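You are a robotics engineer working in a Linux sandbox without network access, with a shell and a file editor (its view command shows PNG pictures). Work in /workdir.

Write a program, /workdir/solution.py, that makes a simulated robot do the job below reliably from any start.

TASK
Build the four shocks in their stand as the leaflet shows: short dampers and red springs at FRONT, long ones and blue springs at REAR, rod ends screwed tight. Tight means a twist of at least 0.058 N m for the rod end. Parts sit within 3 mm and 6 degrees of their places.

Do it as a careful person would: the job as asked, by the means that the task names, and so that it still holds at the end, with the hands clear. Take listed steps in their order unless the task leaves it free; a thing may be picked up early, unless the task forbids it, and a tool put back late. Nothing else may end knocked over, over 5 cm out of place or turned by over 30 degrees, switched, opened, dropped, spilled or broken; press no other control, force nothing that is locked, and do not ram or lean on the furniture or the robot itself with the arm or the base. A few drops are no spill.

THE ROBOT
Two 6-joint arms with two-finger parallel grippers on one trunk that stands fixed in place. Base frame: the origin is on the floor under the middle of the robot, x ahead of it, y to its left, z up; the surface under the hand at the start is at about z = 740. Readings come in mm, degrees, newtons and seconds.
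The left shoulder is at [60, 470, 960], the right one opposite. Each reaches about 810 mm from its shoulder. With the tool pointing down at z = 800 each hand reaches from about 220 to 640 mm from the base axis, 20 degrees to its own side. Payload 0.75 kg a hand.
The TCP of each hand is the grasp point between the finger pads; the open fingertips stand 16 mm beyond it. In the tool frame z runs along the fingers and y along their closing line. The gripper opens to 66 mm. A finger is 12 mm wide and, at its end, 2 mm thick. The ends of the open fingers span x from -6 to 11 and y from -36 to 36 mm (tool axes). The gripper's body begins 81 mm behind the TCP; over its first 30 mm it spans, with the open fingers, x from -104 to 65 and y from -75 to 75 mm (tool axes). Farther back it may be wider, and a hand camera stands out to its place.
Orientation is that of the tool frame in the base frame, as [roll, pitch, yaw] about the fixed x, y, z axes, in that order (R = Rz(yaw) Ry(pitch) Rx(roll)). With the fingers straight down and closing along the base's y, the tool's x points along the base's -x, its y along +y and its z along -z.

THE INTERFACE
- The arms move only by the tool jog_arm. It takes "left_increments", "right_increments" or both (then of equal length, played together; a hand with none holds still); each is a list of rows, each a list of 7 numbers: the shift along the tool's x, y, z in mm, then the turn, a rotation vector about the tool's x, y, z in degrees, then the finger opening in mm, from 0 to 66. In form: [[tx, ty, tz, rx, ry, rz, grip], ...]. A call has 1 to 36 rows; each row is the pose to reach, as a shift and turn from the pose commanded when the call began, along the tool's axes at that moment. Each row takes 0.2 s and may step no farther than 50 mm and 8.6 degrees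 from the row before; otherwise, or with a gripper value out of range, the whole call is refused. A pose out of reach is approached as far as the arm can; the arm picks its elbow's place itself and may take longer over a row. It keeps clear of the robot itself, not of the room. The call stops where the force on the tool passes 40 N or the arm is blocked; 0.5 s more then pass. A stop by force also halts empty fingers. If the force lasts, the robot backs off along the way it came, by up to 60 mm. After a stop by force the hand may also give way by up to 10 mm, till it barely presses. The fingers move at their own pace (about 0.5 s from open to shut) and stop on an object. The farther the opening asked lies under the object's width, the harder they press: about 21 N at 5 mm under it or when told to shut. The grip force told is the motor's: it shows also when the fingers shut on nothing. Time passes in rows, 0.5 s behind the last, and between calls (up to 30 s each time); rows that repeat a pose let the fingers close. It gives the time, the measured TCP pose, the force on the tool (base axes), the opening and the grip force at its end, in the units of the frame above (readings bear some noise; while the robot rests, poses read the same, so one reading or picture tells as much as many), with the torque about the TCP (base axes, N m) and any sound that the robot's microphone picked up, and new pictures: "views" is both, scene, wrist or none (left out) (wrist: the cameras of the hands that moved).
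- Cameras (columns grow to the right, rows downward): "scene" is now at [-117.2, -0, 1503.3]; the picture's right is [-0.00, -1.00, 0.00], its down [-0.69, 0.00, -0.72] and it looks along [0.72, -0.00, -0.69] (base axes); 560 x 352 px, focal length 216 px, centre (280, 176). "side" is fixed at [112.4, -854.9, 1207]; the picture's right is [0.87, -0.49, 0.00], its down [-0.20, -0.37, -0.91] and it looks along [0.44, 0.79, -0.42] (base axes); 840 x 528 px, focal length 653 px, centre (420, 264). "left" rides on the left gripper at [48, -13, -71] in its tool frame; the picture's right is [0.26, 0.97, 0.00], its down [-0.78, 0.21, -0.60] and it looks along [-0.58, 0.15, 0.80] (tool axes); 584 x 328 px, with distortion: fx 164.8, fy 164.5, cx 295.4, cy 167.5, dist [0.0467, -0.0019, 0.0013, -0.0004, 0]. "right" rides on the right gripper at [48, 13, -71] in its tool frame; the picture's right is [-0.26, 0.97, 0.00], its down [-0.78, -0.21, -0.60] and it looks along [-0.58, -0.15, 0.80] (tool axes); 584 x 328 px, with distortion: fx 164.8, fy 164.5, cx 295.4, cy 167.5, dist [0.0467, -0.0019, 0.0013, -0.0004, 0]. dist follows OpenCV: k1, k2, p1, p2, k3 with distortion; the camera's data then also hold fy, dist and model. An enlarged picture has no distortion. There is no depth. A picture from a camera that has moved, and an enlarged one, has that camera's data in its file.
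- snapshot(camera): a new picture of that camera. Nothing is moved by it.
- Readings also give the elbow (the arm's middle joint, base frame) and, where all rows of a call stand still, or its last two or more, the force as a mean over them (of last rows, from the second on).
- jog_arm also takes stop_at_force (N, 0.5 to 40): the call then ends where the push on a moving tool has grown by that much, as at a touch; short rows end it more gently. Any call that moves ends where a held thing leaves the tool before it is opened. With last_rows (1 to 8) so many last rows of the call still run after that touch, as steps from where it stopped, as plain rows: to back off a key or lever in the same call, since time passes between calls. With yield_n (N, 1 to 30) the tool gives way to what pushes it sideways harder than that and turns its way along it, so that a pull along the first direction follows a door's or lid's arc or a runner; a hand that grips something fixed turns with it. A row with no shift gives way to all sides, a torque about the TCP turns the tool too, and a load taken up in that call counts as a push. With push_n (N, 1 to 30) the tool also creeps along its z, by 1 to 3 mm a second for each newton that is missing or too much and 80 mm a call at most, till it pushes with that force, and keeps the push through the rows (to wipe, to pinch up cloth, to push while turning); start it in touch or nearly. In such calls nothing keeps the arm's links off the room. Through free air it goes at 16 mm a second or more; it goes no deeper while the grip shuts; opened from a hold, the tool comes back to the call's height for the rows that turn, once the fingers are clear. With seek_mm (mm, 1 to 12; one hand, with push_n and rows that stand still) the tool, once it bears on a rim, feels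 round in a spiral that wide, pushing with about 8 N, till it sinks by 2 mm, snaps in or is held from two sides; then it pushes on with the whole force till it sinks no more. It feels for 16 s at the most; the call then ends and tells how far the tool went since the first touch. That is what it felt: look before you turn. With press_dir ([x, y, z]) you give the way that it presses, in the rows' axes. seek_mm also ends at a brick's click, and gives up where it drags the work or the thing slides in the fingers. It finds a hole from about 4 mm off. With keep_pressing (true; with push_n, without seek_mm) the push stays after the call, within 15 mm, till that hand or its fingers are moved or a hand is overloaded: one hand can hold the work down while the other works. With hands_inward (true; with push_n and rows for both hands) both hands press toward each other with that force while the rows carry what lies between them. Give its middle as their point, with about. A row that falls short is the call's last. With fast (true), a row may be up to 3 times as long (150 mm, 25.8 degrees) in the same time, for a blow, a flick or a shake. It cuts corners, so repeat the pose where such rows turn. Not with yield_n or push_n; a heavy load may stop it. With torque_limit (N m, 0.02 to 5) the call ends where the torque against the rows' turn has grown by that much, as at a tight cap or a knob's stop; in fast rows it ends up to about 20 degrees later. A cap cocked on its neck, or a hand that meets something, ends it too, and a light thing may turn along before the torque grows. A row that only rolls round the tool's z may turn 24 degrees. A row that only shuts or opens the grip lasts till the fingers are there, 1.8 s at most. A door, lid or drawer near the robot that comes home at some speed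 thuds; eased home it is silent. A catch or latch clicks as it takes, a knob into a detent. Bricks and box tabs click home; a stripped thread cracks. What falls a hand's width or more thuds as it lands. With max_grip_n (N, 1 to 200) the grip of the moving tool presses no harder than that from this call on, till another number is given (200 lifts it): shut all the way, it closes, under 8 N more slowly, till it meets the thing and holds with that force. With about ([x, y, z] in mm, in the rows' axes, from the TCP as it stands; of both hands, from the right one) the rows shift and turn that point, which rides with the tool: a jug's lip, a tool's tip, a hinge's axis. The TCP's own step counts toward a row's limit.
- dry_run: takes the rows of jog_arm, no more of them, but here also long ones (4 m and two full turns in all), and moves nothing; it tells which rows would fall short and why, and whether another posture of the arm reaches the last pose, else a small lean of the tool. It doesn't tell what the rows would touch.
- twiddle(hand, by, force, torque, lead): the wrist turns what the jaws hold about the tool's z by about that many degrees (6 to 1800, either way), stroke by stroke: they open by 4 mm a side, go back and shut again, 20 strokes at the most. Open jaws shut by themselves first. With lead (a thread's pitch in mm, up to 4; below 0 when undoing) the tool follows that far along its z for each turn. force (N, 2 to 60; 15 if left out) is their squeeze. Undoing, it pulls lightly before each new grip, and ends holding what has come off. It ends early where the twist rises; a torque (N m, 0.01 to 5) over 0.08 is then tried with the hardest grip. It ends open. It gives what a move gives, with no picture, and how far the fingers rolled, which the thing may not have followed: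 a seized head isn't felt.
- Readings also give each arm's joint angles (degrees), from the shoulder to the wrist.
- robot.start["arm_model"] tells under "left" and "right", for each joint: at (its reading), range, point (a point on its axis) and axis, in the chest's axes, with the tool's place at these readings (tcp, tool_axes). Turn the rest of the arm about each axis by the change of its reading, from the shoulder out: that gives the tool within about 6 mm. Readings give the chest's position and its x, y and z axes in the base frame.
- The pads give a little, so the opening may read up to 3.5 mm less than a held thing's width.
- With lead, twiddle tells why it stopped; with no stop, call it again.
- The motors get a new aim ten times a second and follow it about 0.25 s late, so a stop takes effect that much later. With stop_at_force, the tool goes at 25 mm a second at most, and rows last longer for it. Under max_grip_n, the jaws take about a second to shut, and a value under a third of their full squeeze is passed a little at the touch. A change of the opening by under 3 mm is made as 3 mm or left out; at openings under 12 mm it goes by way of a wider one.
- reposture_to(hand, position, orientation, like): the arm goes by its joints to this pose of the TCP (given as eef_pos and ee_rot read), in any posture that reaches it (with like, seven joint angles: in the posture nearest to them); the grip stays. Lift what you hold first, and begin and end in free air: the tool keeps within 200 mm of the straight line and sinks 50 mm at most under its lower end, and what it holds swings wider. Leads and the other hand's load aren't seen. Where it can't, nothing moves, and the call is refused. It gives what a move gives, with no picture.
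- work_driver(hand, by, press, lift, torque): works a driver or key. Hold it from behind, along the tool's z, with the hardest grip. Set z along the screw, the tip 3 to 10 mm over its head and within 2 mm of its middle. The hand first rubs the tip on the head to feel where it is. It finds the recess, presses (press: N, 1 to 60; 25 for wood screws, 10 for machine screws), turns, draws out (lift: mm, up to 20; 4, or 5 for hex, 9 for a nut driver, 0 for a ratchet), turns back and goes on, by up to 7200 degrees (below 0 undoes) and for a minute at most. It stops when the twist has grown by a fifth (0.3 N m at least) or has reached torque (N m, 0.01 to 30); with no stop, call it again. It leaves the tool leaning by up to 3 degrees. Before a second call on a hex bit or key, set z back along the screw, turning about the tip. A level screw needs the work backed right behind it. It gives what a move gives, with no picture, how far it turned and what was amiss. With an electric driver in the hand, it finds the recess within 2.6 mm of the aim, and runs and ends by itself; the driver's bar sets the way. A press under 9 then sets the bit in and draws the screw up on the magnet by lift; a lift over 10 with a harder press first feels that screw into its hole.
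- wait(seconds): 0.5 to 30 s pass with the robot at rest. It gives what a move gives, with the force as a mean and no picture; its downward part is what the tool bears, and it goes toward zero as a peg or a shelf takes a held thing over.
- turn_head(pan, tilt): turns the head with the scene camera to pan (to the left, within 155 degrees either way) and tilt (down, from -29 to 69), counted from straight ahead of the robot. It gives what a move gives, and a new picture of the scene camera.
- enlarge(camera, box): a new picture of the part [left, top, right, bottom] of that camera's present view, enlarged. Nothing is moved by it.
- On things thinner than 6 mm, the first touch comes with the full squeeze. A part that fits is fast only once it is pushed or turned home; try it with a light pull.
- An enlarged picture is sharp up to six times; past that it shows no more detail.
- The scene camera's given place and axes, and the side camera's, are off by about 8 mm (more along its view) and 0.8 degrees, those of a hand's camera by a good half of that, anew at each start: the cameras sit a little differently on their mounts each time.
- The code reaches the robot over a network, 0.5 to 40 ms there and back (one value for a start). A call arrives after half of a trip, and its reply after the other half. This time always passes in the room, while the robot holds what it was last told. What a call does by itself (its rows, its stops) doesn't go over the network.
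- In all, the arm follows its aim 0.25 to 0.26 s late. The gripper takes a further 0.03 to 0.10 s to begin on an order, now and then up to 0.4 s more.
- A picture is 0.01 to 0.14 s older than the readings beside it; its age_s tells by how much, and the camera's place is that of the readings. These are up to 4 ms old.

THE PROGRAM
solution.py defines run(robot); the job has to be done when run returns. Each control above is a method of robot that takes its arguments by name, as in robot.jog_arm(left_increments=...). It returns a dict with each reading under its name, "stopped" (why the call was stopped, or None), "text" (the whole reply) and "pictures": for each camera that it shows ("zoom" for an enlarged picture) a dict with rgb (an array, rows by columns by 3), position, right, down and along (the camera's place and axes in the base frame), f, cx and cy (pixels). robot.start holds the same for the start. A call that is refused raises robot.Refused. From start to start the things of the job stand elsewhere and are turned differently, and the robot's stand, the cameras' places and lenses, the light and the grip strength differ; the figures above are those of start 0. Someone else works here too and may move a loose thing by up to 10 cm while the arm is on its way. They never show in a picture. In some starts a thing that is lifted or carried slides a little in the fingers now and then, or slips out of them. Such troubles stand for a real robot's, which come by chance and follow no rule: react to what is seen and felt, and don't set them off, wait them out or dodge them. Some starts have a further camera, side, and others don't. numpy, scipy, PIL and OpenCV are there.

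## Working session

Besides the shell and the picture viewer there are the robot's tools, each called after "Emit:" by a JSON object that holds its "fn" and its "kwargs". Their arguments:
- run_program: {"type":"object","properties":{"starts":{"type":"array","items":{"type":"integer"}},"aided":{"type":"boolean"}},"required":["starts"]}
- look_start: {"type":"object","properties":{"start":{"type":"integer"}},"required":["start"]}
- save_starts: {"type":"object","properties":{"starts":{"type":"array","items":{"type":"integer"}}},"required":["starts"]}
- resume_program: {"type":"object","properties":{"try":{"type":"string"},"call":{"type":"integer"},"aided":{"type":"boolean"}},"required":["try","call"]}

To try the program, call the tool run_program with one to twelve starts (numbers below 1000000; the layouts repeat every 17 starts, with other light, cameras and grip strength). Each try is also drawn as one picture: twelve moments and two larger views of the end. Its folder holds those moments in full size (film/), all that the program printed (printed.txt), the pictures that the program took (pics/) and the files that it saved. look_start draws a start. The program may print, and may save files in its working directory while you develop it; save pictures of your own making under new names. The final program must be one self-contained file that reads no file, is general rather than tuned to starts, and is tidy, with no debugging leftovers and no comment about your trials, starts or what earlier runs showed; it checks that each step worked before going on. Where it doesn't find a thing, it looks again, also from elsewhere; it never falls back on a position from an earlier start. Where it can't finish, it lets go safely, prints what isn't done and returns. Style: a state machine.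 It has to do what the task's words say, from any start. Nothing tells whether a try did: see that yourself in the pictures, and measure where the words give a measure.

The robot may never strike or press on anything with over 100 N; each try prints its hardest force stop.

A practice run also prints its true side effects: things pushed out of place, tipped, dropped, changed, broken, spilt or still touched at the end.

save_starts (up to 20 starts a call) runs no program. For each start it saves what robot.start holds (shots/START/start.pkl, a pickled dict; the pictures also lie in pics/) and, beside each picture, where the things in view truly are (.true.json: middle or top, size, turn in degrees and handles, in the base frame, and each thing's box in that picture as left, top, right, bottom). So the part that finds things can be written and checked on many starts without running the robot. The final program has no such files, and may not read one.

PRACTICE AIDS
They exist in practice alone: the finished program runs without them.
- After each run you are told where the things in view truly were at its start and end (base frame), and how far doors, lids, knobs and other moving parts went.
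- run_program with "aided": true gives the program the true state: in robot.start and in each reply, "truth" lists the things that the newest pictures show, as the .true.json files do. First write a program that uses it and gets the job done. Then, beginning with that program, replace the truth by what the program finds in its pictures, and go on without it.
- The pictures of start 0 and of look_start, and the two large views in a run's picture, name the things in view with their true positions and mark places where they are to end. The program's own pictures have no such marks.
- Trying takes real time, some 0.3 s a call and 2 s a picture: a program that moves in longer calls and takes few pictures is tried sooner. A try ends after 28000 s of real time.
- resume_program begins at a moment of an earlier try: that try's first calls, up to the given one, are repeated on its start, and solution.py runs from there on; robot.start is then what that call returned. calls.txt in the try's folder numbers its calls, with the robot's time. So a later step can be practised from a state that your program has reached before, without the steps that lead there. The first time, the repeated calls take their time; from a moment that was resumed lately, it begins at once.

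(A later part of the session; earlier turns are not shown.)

Emit:
{"fn": "run_program", "kwargs": {"starts": [40,49,50,51,52,53,55,56,58,59,60,63]}}

```text
start 40: the program ran to its end; ended at 3352 s after 2245 calls; force stops 0; side effects: none; picture: runs/055_start40/film.png
truly, at the start (base frame, mm): short damper middle [586.0, 290.0, 801.0], turned -98.0 degrees; red spring middle [507.0, 216.0, 769.0], turned -60.0 degrees; spring cup middle [445.0, 44.0, 747.0], turned -109.0 degrees; short damper middle [585.0, 386.0, 801.0], turned -91.0 degrees; red spring middle [505.0, 410.0, 769.0], turned 6.0 degrees; spring cup middle [571.0, -100.0, 747.0], turned 92.0 degrees; long damper middle [586.0, 338.0, 809.0], turned -84.0 degrees; blue spring middle [566.0, 143.0, 777.0], turned 72.0 degrees; spring cup middle [502.0, -365.0, 747.0], turned -138.0 degrees; long damper middle [587.0, 242.0, 809.0], turned -77.0 degrees; blue spring middle [556.0, 187.0, 777.0], turned 96.0 degrees; spring cup middle [561.0, -223.0, 747.0], turned 30.0 degrees; rod end middle [575.0, -165.0, 745.0], turned -156.0 degrees; rod end middle [712.0, -204.0, 759.0], turned -8.0 degrees; rod end middle [692.0, -248.0, 766.0], turned -120.0 degrees; rod end middle [574.0, -355.0, 745.0], turned 47.0 degrees
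truly, at the end (base frame, mm): short damper middle [505.0, 84.0, 805.0], turned -94.0 degrees; red spring middle [505.0, 84.0, 814.0], turned -73.0 degrees; spring cup middle [505.0, -28.0, 862.0], turned -124.0 degrees; short damper middle [505.0, 28.0, 805.0], turned -94.0 degrees; red spring middle [506.0, 28.0, 814.0], turned 142.0 degrees; spring cup middle [505.0, 84.0, 846.0], turned 45.0 degrees; long damper middle [505.0, -28.0, 813.0], turned -93.0 degrees; blue spring middle [505.0, -28.0, 822.0], turned 94.0 degrees; spring cup middle [505.0, 28.0, 846.0], turned -11.0 degrees; long damper middle [505.0, -84.0, 813.0], turned -94.0 degrees; blue spring middle [505.0, -84.0, 822.0], turned 148.0 degrees; spring cup middle [505.0, -84.0, 862.0], turned 56.0 degrees; rod end middle [505.0, 84.0, 865.0], turned -138.0 degrees; rod end middle [505.0, 28.0, 865.0], turned 15.0 degrees; rod end middle [505.0, -84.0, 881.0], turned 119.0 degrees; rod end middle [505.0, -28.0, 881.0], turned 87.0 degrees
hops 27 calls 2245 2658 s cpu 207 ['pick the cup is not where it was'] [] []

start 49: the program did not end by itself; ended at 156 s after 114 calls; force stops 0; side effects: none; picture: runs/055_start49/film.png
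truly, at the start (base frame, mm): short damper middle [569.0, 220.0, 801.0], turned -111.0 degrees; red spring middle [445.0, 241.0, 769.0], turned -101.0 degrees; spring cup middle [574.0, -54.0, 747.0], turned 89.0 degrees; short damper middle [589.0, 314.0, 801.0], turned -104.0 degrees; red spring middle [480.0, 347.0, 769.0], turned -9.0 degrees; spring cup middle [435.0, -255.0, 747.0], turned -145.0 degrees; long damper middle [579.0, 267.0, 809.0], turned -97.0 degrees; blue spring middle [348.0, 80.0, 777.0], turned 37.0 degrees; spring cup middle [481.0, -306.0, 747.0], turned -163.0 degrees; long damper middle [558.0, 173.0, 809.0], turned -90.0 degrees; blue spring middle [409.0, 158.0, 777.0], turned 114.0 degrees; spring cup middle [363.0, -373.0, 747.0], turned -34.0 degrees; rod end middle [570.0, -168.0, 745.0], turned 71.0 degrees; rod end middle [588.0, -321.0, 766.0], turned -94.0 degrees; rod end middle [587.0, -363.0, 766.0], turned -84.0 degrees; rod end middle [586.0, -405.0, 766.0], turned -74.0 degrees
truly, at the end (base frame, mm): short damper middle [569.0, 220.0, 801.0], turned -111.0 degrees; red spring middle [445.0, 241.0, 769.0], turned -101.0 degrees; spring cup middle [574.0, -54.0, 747.0], turned 89.0 degrees; short damper middle [589.0, 314.0, 801.0], turned -104.0 degrees; red spring middle [480.0, 347.0, 769.0], turned -9.0 degrees; spring cup middle [435.0, -255.0, 747.0], turned -145.0 degrees; long damper middle [579.0, 267.0, 809.0], turned -97.0 degrees; blue spring middle [348.0, 80.0, 777.0], turned 37.0 degrees; spring cup middle [481.0, -306.0, 747.0], turned -163.0 degrees; long damper middle [558.0, 173.0, 809.0], turned -90.0 degrees; blue spring middle [409.0, 158.0, 777.0], turned 114.0 degrees; spring cup middle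 [363.0, -373.0, 747.0], turned -34.0 degrees; rod end middle [570.0, -168.0, 745.0], turned 71.0 degrees; rod end middle [588.0, -321.0, 766.0], turned -94.0 degrees; rod end middle [587.0, -363.0, 766.0], turned -84.0 degrees; rod end middle [586.0, -405.0, 766.0], turned -74.0 degrees

start 50: the program ran to its end; ended at 3428 s after 2259 calls; force stops 0; side effects: none; picture: runs/055_start50/film.png
truly, at the start (base frame, mm): short damper middle [563.0, 230.0, 801.0], turned -110.0 degrees; red spring middle [383.0, 235.0, 769.0], turned -79.0 degrees; spring cup middle [459.0, -351.0, 747.0], turned -62.0 degrees; short damper middle [582.0, 324.0, 801.0], turned -103.0 degrees; red spring middle [500.0, 396.0, 769.0], turned -14.0 degrees; spring cup middle [535.0, -193.0, 747.0], turned -132.0 degrees; long damper middle [572.0, 277.0, 809.0], turned -96.0 degrees; blue spring middle [377.0, 136.0, 777.0], turned 45.0 degrees; spring cup middle [406.0, 7.0, 747.0], turned 88.0 degrees; long damper middle [553.0, 183.0, 809.0], turned -89.0 degrees; blue spring middle [417.0, 189.0, 777.0], turned 112.0 degrees; spring cup middle [710.0, -220.0, 747.0], turned -35.0 degrees; rod end middle [588.0, -82.0, 745.0], turned 66.0 degrees; rod end middle [570.0, -293.0, 766.0], turned -81.0 degrees; rod end middle [578.0, -334.0, 766.0], turned -71.0 degrees; rod end middle [602.0, -371.0, 759.0], turned 120.0 degrees
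truly, at the end (base frame, mm): short damper middle [505.0, 84.0, 805.0], turned -92.0 degrees; red spring middle [505.0, 26.0, 814.0], turned 54.0 degrees; spring cup middle [505.0, 84.0, 846.0], turned 47.0 degrees; short damper middle [505.0, 28.0, 805.0], turned -90.0 degrees; red spring middle [505.0, 84.0, 814.0], turned -102.0 degrees; spring cup middle [505.0, -28.0, 862.0], turned -156.0 degrees; long damper middle [505.0, -28.0, 813.0], turned -93.0 degrees; blue spring middle [505.0, -28.0, 822.0], turned -5.0 degrees; spring cup middle [505.0, -84.0, 862.0], turned 77.0 degrees; long damper middle [505.0, -84.0, 813.0], turned -94.0 degrees; blue spring middle [505.0, -84.0, 822.0], turned -163.0 degrees; spring cup middle [505.0, 30.0, 846.0], turned -33.0 degrees; rod end middle [505.0, 27.0, 866.0], turned -1.0 degrees; rod end middle [505.0, -28.0, 881.0], turned -91.0 degrees; rod end middle [505.0, -84.0, 881.0], turned -104.0 degrees; rod end middle [505.0, 84.0, 865.0], turned -136.0 degrees
hops 27 calls 2259 2653 s cpu 185 ['screw the rod end is not between the fingers'] [] []

start 51: the program ran to its end; ended at 3101 s after 1958 calls; force stops 0; side effects: none; picture: runs/055_start51/film.png
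truly, at the start (base frame, mm): short damper middle [596.0, 191.0, 801.0], turned -100.0 degrees; red spring middle [484.0, 224.0, 769.0], turned -122.0 degrees; spring cup middle [481.0, -481.0, 747.0], turned -16.0 degrees; short damper middle [597.0, 287.0, 801.0], turned -93.0 degrees; red spring middle [359.0, 242.0, 769.0], turned -51.0 degrees; spring cup middle [553.0, -75.0, 747.0], turned 103.0 degrees; long damper middle [596.0, 239.0, 809.0], turned -86.0 degrees; blue spring middle [400.0, 164.0, 777.0], turned 67.0 degrees; spring cup middle [305.0, -265.0, 747.0], turned -77.0 degrees; long damper middle [595.0, 143.0, 809.0], turned -79.0 degrees; blue spring middle [509.0, 155.0, 777.0], turned 105.0 degrees; spring cup middle [447.0, -57.0, 747.0], turned -5.0 degrees; rod end middle [545.0, -289.0, 766.0], turned -97.0 degrees; rod end middle [549.0, -331.0, 766.0], turned -87.0 degrees; rod end middle [553.0, -373.0, 766.0], turned -77.0 degrees; rod end middle [578.0, -476.0, 745.0], turned -148.0 degrees
truly, at the end (base frame, mm): short damper middle [505.0, 34.0, 805.0], turned -94.0 degrees; red spring middle [505.0, 33.0, 814.0], turned -149.0 degrees; spring cup middle [505.0, -134.0, 862.0], turned 45.0 degrees; short damper middle [505.0, -22.0, 805.0], turned -92.0 degrees; red spring middle [505.0, -22.0, 814.0], turned 158.0 degrees; spring cup middle [505.0, -78.0, 862.0], turned 125.0 degrees; long damper middle [505.0, -78.0, 813.0], turned -93.0 degrees; blue spring middle [505.0, -78.0, 822.0], turned -22.0 degrees; spring cup middle [505.0, -23.0, 846.0], turned 8.0 degrees; long damper middle [505.0, -134.0, 813.0], turned -93.0 degrees; blue spring middle [505.0, -134.0, 822.0], turned 44.0 degrees; spring cup middle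 [505.0, 40.0, 846.0], turned 58.0 degrees; rod end middle [505.0, -78.0, 881.0], turned -56.0 degrees; rod end middle [505.0, -134.0, 881.0], turned -93.0 degrees; rod end middle [505.0, -22.0, 865.0], turned -94.0 degrees; rod end middle [505.0, 34.0, 865.0], turned -1.0 degrees
hops 24 calls 1958 2366 s cpu 132 ['screw the rod end is not between the fingers'] [] []

start 52: the program did not end by itself; ended at 105 s after 79 calls; force stops 0; side effects: none; picture: runs/055_start52/film.png
truly, at the start (base frame, mm): short damper middle [596.0, 293.0, 801.0], turned -102.0 degrees; red spring middle [441.0, 344.0, 769.0], turned -120.0 degrees; spring cup middle [392.0, -359.0, 747.0], turned -53.0 degrees; short damper middle [600.0, 389.0, 801.0], turned -95.0 degrees; red spring middle [374.0, 322.0, 769.0], turned -57.0 degrees; spring cup middle [597.0, -228.0, 747.0], turned -47.0 degrees; long damper middle [598.0, 341.0, 809.0], turned -88.0 degrees; blue spring middle [344.0, 189.0, 777.0], turned 20.0 degrees; spring cup middle [602.0, 122.0, 747.0], turned -13.0 degrees; long damper middle [594.0, 245.0, 809.0], turned -81.0 degrees; blue spring middle [425.0, 288.0, 777.0], turned -10.0 degrees; spring cup middle [417.0, -38.0, 747.0], turned 115.0 degrees; rod end middle [522.0, -143.0, 766.0], turned -97.0 degrees; rod end middle [526.0, -185.0, 766.0], turned -87.0 degrees; rod end middle [512.0, -223.0, 759.0], turned -139.0 degrees; rod end middle [516.0, -313.0, 745.0], turned 177.0 degrees
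truly, at the end (base frame, mm): short damper middle [596.0, 293.0, 801.0], turned -102.0 degrees; red spring middle [441.0, 344.0, 769.0], turned -120.0 degrees; spring cup middle [392.0, -359.0, 747.0], turned -53.0 degrees; short damper middle [600.0, 389.0, 801.0], turned -95.0 degrees; red spring middle [374.0, 322.0, 769.0], turned -57.0 degrees; spring cup middle [597.0, -228.0, 747.0], turned -47.0 degrees; long damper middle [598.0, 341.0, 809.0], turned -88.0 degrees; blue spring middle [344.0, 189.0, 777.0], turned 20.0 degrees; spring cup middle [602.0, 122.0, 747.0], turned -13.0 degrees; long damper middle [594.0, 245.0, 809.0], turned -81.0 degrees; blue spring middle [425.0, 288.0, 777.0], turned -10.0 degrees; spring cup middle [417.0, -38.0, 747.0], turned 115.0 degrees; rod end middle [522.0, -143.0, 766.0], turned -97.0 degrees; rod end middle [526.0, -185.0, 766.0], turned -87.0 degrees; rod end middle [512.0, -223.0, 759.0], turned -139.0 degrees; rod end middle [516.0, -313.0, 745.0], turned 177.0 degrees

start 53: the program ran to its end; ended at 1110 s after 1134 calls; force stops 0; side effects: none; picture: runs/055_start53/film.png
truly, at the start (base frame, mm): short damper middle [579.0, 208.0, 801.0], turned -92.0 degrees; red spring middle [384.0, 177.0, 769.0], turned -61.0 degrees; spring cup middle [573.0, 73.0, 747.0], turned 161.0 degrees; short damper middle [567.0, 303.0, 801.0], turned -85.0 degrees; red spring middle [529.0, 420.0, 769.0], turned 0.0 degrees; spring cup middle [566.0, -348.0, 747.0], turned 82.0 degrees; long damper middle [573.0, 255.0, 809.0], turned -78.0 degrees; blue spring middle [450.0, 200.0, 777.0], turned 44.0 degrees; spring cup middle [317.0, -309.0, 747.0], turned 107.0 degrees; long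 damper middle [585.0, 160.0, 809.0], turned -71.0 degrees; blue spring middle [351.0, 361.0, 777.0], turned 151.0 degrees; spring cup middle [449.0, -130.0, 747.0], turned -70.0 degrees; rod end middle [632.0, -136.0, 759.0], turned -139.0 degrees; rod end middle [627.0, -195.0, 766.0], turned -96.0 degrees; rod end middle [624.0, -236.0, 766.0], turned -86.0 degrees; rod end middle [619.0, -311.0, 747.0], turned 170.0 degrees
truly, at the end (base frame, mm): short damper middle [505.0, 134.0, 805.0], turned -88.0 degrees; red spring middle [295.0, 371.0, 753.0], turned -66.0 degrees; spring cup middle [422.0, -73.0, 747.0], turned 115.0 degrees; short damper middle [167.0, -48.0, 751.0], turned -106.0 degrees; red spring middle [505.0, 134.0, 814.0], turned -21.0 degrees; spring cup middle [566.0, -348.0, 747.0], turned 82.0 degrees; long damper middle [505.0, -34.0, 813.0], turned -91.0 degrees; blue spring middle [450.0, 200.0, 777.0], turned 44.0 degrees; spring cup middle [317.0, -309.0, 747.0], turned 107.0 degrees; long damper middle [505.0, 22.0, 813.0], turned -87.0 degrees; blue spring middle [351.0, 361.0, 777.0], turned 151.0 degrees; spring cup middle [449.0, -130.0, 747.0], turned -70.0 degrees; rod end middle [421.0, -211.0, 745.0], turned -46.0 degrees; rod end middle [628.0, -195.0, 766.0], turned -97.0 degrees; rod end middle [625.0, -237.0, 766.0], turned -87.0 degrees; rod end middle [619.0, -311.0, 747.0], turned 170.0 degrees
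Not done: shock 1 from the front lacks its cup, rod end.
Not done: shock 2 from the front lacks its damper, spring, cup, rod end.
Not done: shock 3 from the front lacks its spring, cup, rod end.
Not done: shock 4 from the front lacks its spring, cup, rod end.
hops 11 calls 1134 1435 s cpu 156 ['search the right arm was held up: stopped in row 1 (left hand): the held thing lef'] ["SOUND 582 heard: thud ['travel', 'swing', 'glide', 'send']", 'STOPPED 615 stopped in row 1 (left hand): the held thing left the tool; the commanded pose is now the measured'] []

start 55: the program ran to its end; ended at 3189 s after 2055 calls; force stops 0; side effects: none; picture: runs/055_start55/film.png
truly, at the start (base frame, mm): short damper middle [558.0, 305.0, 801.0], turned -107.0 degrees; red spring middle [455.0, 241.0, 769.0], turned -96.0 degrees; spring cup middle [752.0, -324.0, 747.0], turned -158.0 degrees; short damper middle [571.0, 400.0, 801.0], turned -100.0 degrees; red spring middle [446.0, 366.0, 769.0], turned -53.0 degrees; spring cup middle [408.0, -44.0, 747.0], turned 144.0 degrees; long damper middle [564.0, 353.0, 809.0], turned -93.0 degrees; blue spring middle [376.0, 173.0, 777.0], turned 156.0 degrees; spring cup middle [561.0, 25.0, 747.0], turned -175.0 degrees; long damper middle [551.0, 258.0, 809.0], turned -86.0 degrees; blue spring middle [437.0, 304.0, 777.0], turned 113.0 degrees; spring cup middle [582.0, -346.0, 747.0], turned -107.0 degrees; rod end middle [577.0, -62.0, 745.0], turned 161.0 degrees; rod end middle [576.0, -85.0, 745.0], turned -108.0 degrees; rod end middle [509.0, -242.0, 766.0], turned -52.0 degrees; rod end middle [530.0, -278.0, 766.0], turned -42.0 degrees
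truly, at the end (base frame, mm): short damper middle [505.0, 134.0, 805.0], turned -94.0 degrees; red spring middle [505.0, 134.0, 814.0], turned 132.0 degrees; spring cup middle [505.0, 22.0, 862.0], turned 170.0 degrees; short damper middle [505.0, 78.0, 805.0], turned -93.0 degrees; red spring middle [504.0, 78.0, 813.0], turned -9.0 degrees; spring cup middle [505.0, 134.0, 846.0], turned 159.0 degrees; long damper middle [505.0, 22.0, 813.0], turned -94.0 degrees; blue spring middle [505.0, 22.0, 822.0], turned 82.0 degrees; spring cup middle [506.0, 84.0, 845.0], turned 110.0 degrees; long damper middle [505.0, -34.0, 813.0], turned -92.0 degrees; blue spring middle [505.0, -34.0, 822.0], turned -20.0 degrees; spring cup middle [505.0, -34.0, 862.0], turned -52.0 degrees; rod end middle [505.0, 22.0, 881.0], turned -1.0 degrees; rod end middle [505.0, 134.0, 865.0], turned -167.0 degrees; rod end middle [505.0, 78.0, 865.0], turned 170.0 degrees; rod end middle [505.0, -34.0, 881.0], turned -65.0 degrees
hops 25 calls 2055 2484 s cpu 150 [] [] []

start 56: the program ran to its end; ended at 3014 s after 1924 calls; force stops 0; side effects: none; picture: runs/055_start56/film.png
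truly, at the start (base frame, mm): short damper middle [585.0, 357.0, 801.0], turned -91.0 degrees; red spring middle [439.0, 236.0, 769.0], turned 78.0 degrees; spring cup middle [498.0, -60.0, 747.0], turned 93.0 degrees; short damper middle [572.0, 452.0, 801.0], turned -84.0 degrees; red spring middle [377.0, 372.0, 769.0], turned -39.0 degrees; spring cup middle [476.0, -146.0, 747.0], turned 128.0 degrees; long damper middle [578.0, 405.0, 809.0], turned -77.0 degrees; blue spring middle [391.0, 185.0, 777.0], turned 170.0 degrees; spring cup middle [326.0, 25.0, 747.0], turned 74.0 degrees; long damper middle [591.0, 310.0, 809.0], turned -70.0 degrees; blue spring middle [471.0, 393.0, 777.0], turned 84.0 degrees; spring cup middle [409.0, 54.0, 747.0], turned 172.0 degrees; rod end middle [586.0, -134.0, 766.0], turned -98.0 degrees; rod end middle [589.0, -176.0, 766.0], turned -88.0 degrees; rod end middle [592.0, -218.0, 766.0], turned -78.0 degrees; rod end middle [595.0, -260.0, 766.0], turned -68.0 degrees
truly, at the end (base frame, mm): short damper middle [505.0, 184.0, 805.0], turned -94.0 degrees; red spring middle [505.0, 183.0, 814.0], turned 38.0 degrees; spring cup middle [505.0, 184.0, 846.0], turned 8.0 degrees; short damper middle [505.0, 128.0, 805.0], turned -89.0 degrees; red spring middle [505.0, 128.0, 814.0], turned 28.0 degrees; spring cup middle [505.0, 127.0, 846.0], turned -152.0 degrees; long damper middle [505.0, 16.0, 813.0], turned -87.0 degrees; blue spring middle [505.0, 73.0, 822.0], turned -153.0 degrees; spring cup middle [505.0, 72.0, 862.0], turned 87.0 degrees; long damper middle [505.0, 72.0, 813.0], turned -94.0 degrees; blue spring middle [505.0, 17.0, 822.0], turned -177.0 degrees; spring cup middle [505.0, 16.0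, 862.0], turned 123.0 degrees; rod end middle [505.0, 16.0, 881.0], turned -52.0 degrees; rod end middle [505.0, 184.0, 865.0], turned 6.0 degrees; rod end middle [505.0, 128.0, 865.0], turned 1.0 degrees; rod end middle [505.0, 72.0, 881.0], turned -2.0 degrees
hops 23 calls 1924 2364 s cpu 121 ['pick the cup is not where it was'] [] []

start 58: the program ran to its end; ended at 3095 s after 1902 calls; force stops 0; side effects: none; picture: runs/055_start58/film.png
truly, at the start (base frame, mm): short damper middle [598.0, 239.0, 801.0], turned -91.0 degrees; red spring middle [522.0, 267.0, 769.0], turned -67.0 degrees; spring cup middle [329.0, -97.0, 747.0], turned -126.0 degrees; short damper middle [584.0, 334.0, 801.0], turned -84.0 degrees; red spring middle [409.0, 357.0, 769.0], turned -47.0 degrees; spring cup middle [610.0, 57.0, 747.0], turned 163.0 degrees; long damper middle [591.0, 287.0, 809.0], turned -77.0 degrees; blue spring middle [387.0, 135.0, 777.0], turned 64.0 degrees; spring cup middle [596.0, -66.0, 747.0], turned 43.0 degrees; long damper middle [605.0, 192.0, 809.0], turned -70.0 degrees; blue spring middle [357.0, 257.0, 777.0], turned 121.0 degrees; spring cup middle [444.0, -12.0, 747.0], turned 38.0 degrees; rod end middle [642.0, -85.0, 747.0], turned -50.0 degrees; rod end middle [578.0, -235.0, 759.0], turned 104.0 degrees; rod end middle [542.0, -266.0, 759.0], turned -98.0 degrees; rod end middle [526.0, -294.0, 766.0], turned -99.0 degrees
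truly, at the end (base frame, mm): short damper middle [505.0, 134.0, 805.0], turned -94.0 degrees; red spring middle [506.0, 134.0, 814.0], turned -50.0 degrees; spring cup middle [505.0, 78.0, 846.0], turned -99.0 degrees; short damper middle [505.0, 78.0, 805.0], turned -94.0 degrees; red spring middle [505.0, 78.0, 814.0], turned -94.0 degrees; spring cup middle [505.0, 134.0, 846.0], turned -149.0 degrees; long damper middle [505.0, -34.0, 813.0], turned -93.0 degrees; blue spring middle [505.0, -33.0, 822.0], turned 70.0 degrees; spring cup middle [505.0, 22.0, 862.0], turned 86.0 degrees; long damper middle [505.0, 22.0, 813.0], turned -94.0 degrees; blue spring middle [505.0, 21.0, 822.0], turned -6.0 degrees; spring cup middle [505.0, -34.0, 862.0], turned 3.0 degrees; rod end middle [505.0, 22.0, 881.0], turned -10.0 degrees; rod end middle [505.0, 134.0, 865.0], turned -150.0 degrees; rod end middle [505.0, 78.0, 865.0], turned -173.0 degrees; rod end middle [505.0, -34.0, 881.0], turned -42.0 degrees
hops 22 calls 1902 2406 s cpu 163 [] [] []

start 59: the program ran to its end; ended at 3325 s after 2045 calls; force stops 0; side effects: none; picture: runs/055_start59/film.png
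truly, at the start (base frame, mm): short damper middle [575.0, 283.0, 801.0], turned -110.0 degrees; red spring middle [498.0, 290.0, 769.0], turned -73.0 degrees; spring cup middle [291.0, -203.0, 747.0], turned -137.0 degrees; short damper middle [594.0, 377.0, 801.0], turned -103.0 degrees; red spring middle [438.0, 369.0, 769.0], turned -56.0 degrees; spring cup middle [536.0, -354.0, 747.0], turned -136.0 degrees; long damper middle [584.0, 330.0, 809.0], turned -96.0 degrees; blue spring middle [385.0, 242.0, 777.0], turned 131.0 degrees; spring cup middle [476.0, -359.0, 747.0], turned 169.0 degrees; long damper middle [566.0, 236.0, 809.0], turned -89.0 degrees; blue spring middle [454.0, 240.0, 777.0], turned 118.0 degrees; spring cup middle [575.0, 25.0, 747.0], turned 7.0 degrees; rod end middle [567.0, -134.0, 766.0], turned -140.0 degrees; rod end middle [542.0, -167.0, 766.0], turned -130.0 degrees; rod end middle [516.0, -200.0, 766.0], turned -120.0 degrees; rod end middle [608.0, -350.0, 745.0], turned -116.0 degrees
truly, at the end (base frame, mm): short damper middle [505.0, 78.0, 805.0], turned -93.0 degrees; red spring middle [505.0, 135.0, 814.0], turned -61.0 degrees; spring cup middle [505.0, 78.0, 846.0], turned -155.0 degrees; short damper middle [505.0, 134.0, 805.0], turned -94.0 degrees; red spring middle [506.0, 78.0, 814.0], turned -3.0 degrees; spring cup middle [505.0, -34.0, 862.0], turned -165.0 degrees; long damper middle [505.0, 22.0, 813.0], turned -94.0 degrees; blue spring middle [505.0, -35.0, 822.0], turned -107.0 degrees; spring cup middle [505.0, 134.0, 846.0], turned -122.0 degrees; long damper middle [505.0, -34.0, 813.0], turned -94.0 degrees; blue spring middle [505.0, 22.0, 822.0], turned -128.0 degrees; spring cup middle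 [505.0, 22.0, 862.0], turned -9.0 degrees; rod end middle [505.0, 78.0, 865.0], turned -170.0 degrees; rod end middle [505.0, 134.0, 865.0], turned -176.0 degrees; rod end middle [505.0, -34.0, 881.0], turned -104.0 degrees; rod end middle [505.0, 22.0, 881.0], turned 166.0 degrees
hops 26 calls 2045 2538 s cpu 163 [] [] []

start 60: the program did not end by itself; ended at 154 s after 113 calls; force stops 0; side effects: none; picture: runs/055_start60/film.png
truly, at the start (base frame, mm): short damper middle [577.0, 307.0, 801.0], turned -107.0 degrees; red spring middle [596.0, 176.0, 769.0], turned -132.0 degrees; spring cup middle [611.0, -16.0, 747.0], turned 43.0 degrees; short damper middle [591.0, 402.0, 801.0], turned -100.0 degrees; red spring middle [474.0, 404.0, 769.0], turned 18.0 degrees; spring cup middle [406.0, 73.0, 747.0], turned 103.0 degrees; long damper middle [584.0, 355.0, 809.0], turned -93.0 degrees; blue spring middle [598.0, 119.0, 777.0], turned -96.0 degrees; spring cup middle [353.0, -209.0, 747.0], turned 39.0 degrees; long damper middle [570.0, 260.0, 809.0], turned -86.0 degrees; blue spring middle [443.0, 345.0, 777.0], turned 141.0 degrees; spring cup middle [499.0, -317.0, 747.0], turned 11.0 degrees; rod end middle [576.0, -97.0, 745.0], turned -165.0 degrees; rod end middle [643.0, -217.0, 766.0], turned -111.0 degrees; rod end middle [629.0, -257.0, 766.0], turned -101.0 degrees; rod end middle [604.0, -301.0, 759.0], turned -152.0 degrees
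truly, at the end (base frame, mm): short damper middle [577.0, 307.0, 801.0], turned -107.0 degrees; red spring middle [596.0, 176.0, 769.0], turned -132.0 degrees; spring cup middle [611.0, -16.0, 747.0], turned 43.0 degrees; short damper middle [591.0, 402.0, 801.0], turned -100.0 degrees; red spring middle [474.0, 404.0, 769.0], turned 18.0 degrees; spring cup middle [406.0, 73.0, 747.0], turned 103.0 degrees; long damper middle [584.0, 355.0, 809.0], turned -93.0 degrees; blue spring middle [598.0, 119.0, 777.0], turned -96.0 degrees; spring cup middle [353.0, -209.0, 747.0], turned 39.0 degrees; long damper middle [570.0, 260.0, 809.0], turned -86.0 degrees; blue spring middle [443.0, 345.0, 777.0], turned 141.0 degrees; spring cup middle [499.0, -317.0, 747.0], turned 11.0 degrees; rod end middle [576.0, -97.0, 745.0], turned -165.0 degrees; rod end middle [643.0, -217.0, 766.0], turned -111.0 degrees; rod end middle [629.0, -257.0, 766.0], turned -101.0 degrees; rod end middle [604.0, -301.0, 759.0], turned -152.0 degrees

start 63: the program did not end by itself; ended at 131 s after 106 calls; force stops 0; side effects: none; picture: runs/055_start63/film.png
truly, at the start (base frame, mm): short damper middle [568.0, 148.0, 801.0], turned -97.0 degrees; red spring middle [466.0, 200.0, 769.0], turned 94.0 degrees; spring cup middle [369.0, -395.0, 747.0], turned -72.0 degrees; short damper middle [564.0, 244.0, 801.0], turned -90.0 degrees; red spring middle [567.0, 418.0, 769.0], turned 130.0 degrees; spring cup middle [399.0, 4.0, 747.0], turned -110.0 degrees; long damper middle [566.0, 196.0, 809.0], turned -83.0 degrees; blue spring middle [348.0, 76.0, 777.0], turned 47.0 degrees; spring cup middle [498.0, -188.0, 747.0], turned 66.0 degrees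; long damper middle [569.0, 100.0, 809.0], turned -76.0 degrees; blue spring middle [514.0, 329.0, 777.0], turned 152.0 degrees; spring cup middle [417.0, -321.0, 747.0], turned -69.0 degrees; rod end middle [586.0, -163.0, 745.0], turned -162.0 degrees; rod end middle [593.0, -242.0, 766.0], turned -94.0 degrees; rod end middle [575.0, -294.0, 759.0], turned -6.0 degrees; rod end middle [562.0, -367.0, 745.0], turned 19.0 degrees
truly, at the end (base frame, mm): short damper middle [568.0, 148.0, 801.0], turned -97.0 degrees; red spring middle [466.0, 200.0, 769.0], turned 94.0 degrees; spring cup middle [369.0, -395.0, 747.0], turned -72.0 degrees; short damper middle [564.0, 244.0, 801.0], turned -90.0 degrees; red spring middle [567.0, 418.0, 769.0], turned 130.0 degrees; spring cup middle [399.0, 4.0, 747.0], turned -110.0 degrees; long damper middle [566.0, 196.0, 809.0], turned -83.0 degrees; blue spring middle [348.0, 76.0, 777.0], turned 47.0 degrees; spring cup middle [498.0, -188.0, 747.0], turned 66.0 degrees; long damper middle [569.0, 100.0, 809.0], turned -76.0 degrees; blue spring middle [514.0, 329.0, 777.0], turned 152.0 degrees; spring cup middle [417.0, -321.0, 747.0], turned -69.0 degrees; rod end middle [586.0, -163.0, 745.0], turned -162.0 degrees; rod end middle [593.0, -242.0, 766.0], turned -94.0 degrees; rod end middle [575.0, -294.0, 759.0], turned -6.0 degrees; rod end middle [562.0, -367.0, 745.0], turned 19.0 degrees
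```

```bash
cd /workdir; free -m; ls runs | tail -20; for s in 49 52 60 63; do echo == $s; ls runs/055_start$s; tail -n 5 runs/055_start$s/printed.txt; tail -n 3 runs/055_start$s/calls.txt; done; wc -l src/*.py dev/hooks.py
```

```text
               total        used        free      shared  buff/cache   available
Mem:            3984         402        3175          13         669        3582
Swap:              0           0           0
051_start45
051_start47
051_start48
051_start49
051_start50
052_start0
053_start49
054_start49
055_start40
055_start49
055_start50
055_start51
055_start52
055_start53
055_start55
055_start56
055_start58
055_start59
055_start60
055_start63
== 49
calls.txt
film
film.png
notes.txt
pics
printed.txt
solution.py
112 155.2 s enlarge
113 155.6 s enlarge
114 156.1 s enlarge
== 52
calls.txt
film
film.png
notes.txt
pics
printed.txt
solution.py
77 104.5 s enlarge
78 104.5 s enlarge
79 104.6 s enlarge
== 60
calls.txt
film
film.png
notes.txt
pics
printed.txt
solution.py
111 153.5 s enlarge
112 154.0 s enlarge
113 154.4 s enlarge
== 63
calls.txt
film
film.png
notes.txt
pics
printed.txt
solution.py
104 130.1 s enlarge
105 130.8 s enlarge
106 131.3 s enlarge
   100 src/a_geom.py
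   244 src/b_view.py
   473 src/c_arm.py
   253 src/d_parts.py
   151 src/d_sight.py
   215 src/e_bench.py
   317 src/f_plan.py
   480 src/g_job.py
    75 dev/hooks.py
  2308 total
```

```bash
cd /workdir; cat dev/hooks.py
```

```text
import pickle,time,os,sys,traceback,zlib
np.set_printoptions(precision=1,suppress=True,linewidth=200)
NOTES=[]; PICS={}; TRACE=[]; STROKES=[]; DEV={}
def _f(x):
    if isinstance(x,(float,np.floating)): return '%.2f'%x if abs(x)<1 else '%.1f'%x
    if isinstance(x,np.ndarray): return '('+','.join('%.1f'%v for v in x.ravel())+')'
    return str(x)
def note(*a):
    NOTES.append(' '.join(map(_f,a))); open('notes.txt','a').write(NOTES[-1]+'\n')
def trace(x): TRACE.append(x)
def traced():
    t=[x for x in TRACE if x[2]<2.5][:1]+TRACE[-1:]; n=len(TRACE); TRACE.clear(); return '%d:'%n+''.join(map(_f,t))
def roll(A): return np.array(A.reply[A.side+'_wrist_torque'])@A.forward(A.q)[1][:,2]
TW=[]
def twisted(A,t):
    if len(t)>1: TW[-1]='['+'/'.join('%d'%round(100*x) for x in t)+']'
    elif DEV.get('lastn')!=DEV['robot'].n: TW.append('%d'%round(100*t[0]))
    DEV['lastn']=DEV['robot'].n
def stroked(A,start,now,error,gap,stopped): STROKES.append('%.0f>%.0f e%.1f g%.1f/%.1f t%s%s'%(start,now,error,gap,A.gap,','.join(TW),' MET%d'%round(100*DEV['mark']) if stopped else '')); TW.clear()
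def near(d):
    if d<75: note('NEAR',d,[x.name for x in traceback.extract_stack()[-6:-2]])
def strokes():
    t='\n   '+' | '.join(STROKES); STROKES.clear(); return t
def dump(v):
    return dict(v.__dict__,rgb=cv2.imencode('.jpg',np.clip(v.rgb,0,255).astype(np.uint8),[1,96,cv2.IMWRITE_JPEG_SAMPLING_FACTOR,cv2.IMWRITE_JPEG_SAMPLING_FACTOR_444])[1],blocked=cv2.imencode('.png',(v.blocked>.5).astype(np.uint8))[1],maps={})
def keep(name,v,shape=None,p=None,R=None):
    PICS['%d h%d %s'%(len(PICS),DEV['job'].hops,name)]=(dump(v),None if shape is None else outline(v,shape,p,R)[0]@R.T+p,(p,R))
def shot(job,views):
    for v in views: keep('pano',v)
    note('  parts',' '.join('%s%s(%d,%d,%d)'%(short(p),'' if p.upright() else '_',*p.at(p.height/2)) for p in job.bench.loose))
def short(p):
    c={'damper':'d','spring':'s','cup':'c','rod end':'e'}[p.kind]; return c.upper() if p.long else c
def describe(h):
    f=lambda R:'%d/%d'%(round(azimuth(R)),round(atan2(-R[2,0],-R[2,2])))
    return '%s%s(%d,%d) %s %s>%s%s c%.0f @%d'%(short(h.part),'' if h.part.upright() else '_',*h.part.at(h.part.waist)[:2],h.arm.side[0].upper()+'N'*isinstance(h,Nudge)+('P%d'%h.pinch if h.pinch else ''),f(h.part.R@h.grasp),f(h.goal.R@h.grasp),'#%d'%h.slot if h.slot is not None else '(%d,%d)'%tuple(h.goal.at(h.goal.waist)[:2])+'_'*(not h.goal.upright()),h.cost,DEV['robot'].n)
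class Count:
    def __init__(s,robot,n=0): s.r=robot; s.n=n; s.start=robot.start; s.Refused=robot.Refused
    def __getattr__(s,k):
        f=getattr(s.__dict__['r'],k)
        def g(**a):
            s.n+=1; r=f(**a)
            if r.get('stopped'): note('STOPPED',s.n,str(r['stopped'])[:150],[x.name for x in traceback.extract_stack()[-7:-1]])
            for l in r.get('text','').split('\n'):
                if l.lower().startswith(('sound','heard')) or 'sound' in l.split(':')[0]: note('SOUND',s.n,l[:100],[x.name for x in traceback.extract_stack()[-5:-1]])
            return r
        return g
def checkpoint(job):
    robot=DEV['robot']
    class Pk(pickle.Pickler):
        def persistent_id(s,o): return 'robot' if o is robot else o.__name__ if isinstance(o,type) and globals().get(o.__name__) is o and o.__module__==Count.__module__ else None
    for A in job.arms: A.reply={k:v for k,v in A.reply.items() if k!='pictures'}
    with open('ck%d.pkl'%(job.hops+1),'wb') as f: Pk(f).dump((robot.n,job))
def restore(path,robot):
    class Up(pickle.Unpickler):
        def persistent_load(s,k): return robot if k=='robot' else globals()[k]
    robot.n,obj=Up(open(path,'rb')).load()
    if not getattr(obj.bench,'deck',0): obj.bench.deck=[Slab(np.mean([arm.calibration[12:15] for arm in obj.arms], 0), 0, (190, 620), 96)]
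    return obj
RESUME=None; UNTIL=999
_choose=Job.choose
def _ch(self):
    if self.hops>=UNTIL: checkpoint(self); return self.finish
    return _choose(self)
_ch.__name__='choose'; Job.choose=_ch
def run(robot):
    robot=DEV['robot']=Count(robot); t=time.time()
    try:
        job=DEV['job']=restore(RESUME,robot) if RESUME else Job(robot)
        job.run(job.choose if RESUME else job.calibrate)
    except Exception: note('CRASH',traceback.format_exc()[-700:])
    finally:
        pickle.dump((PICS,DEV.get('tw',[])),open('log.pkl','wb'))
        print('hops',DEV['job'].hops,'calls',robot.n,'%.0f s cpu %.0f'%(time.time()-t,time.process_time()),[n[8:90] for n in NOTES if n.startswith('TROUBLE')][:6],[n[:110] for n in NOTES if n.startswith(('STOPPED','SOUND'))][:4],[n for n in NOTES if n.startswith('CRASH')])
```

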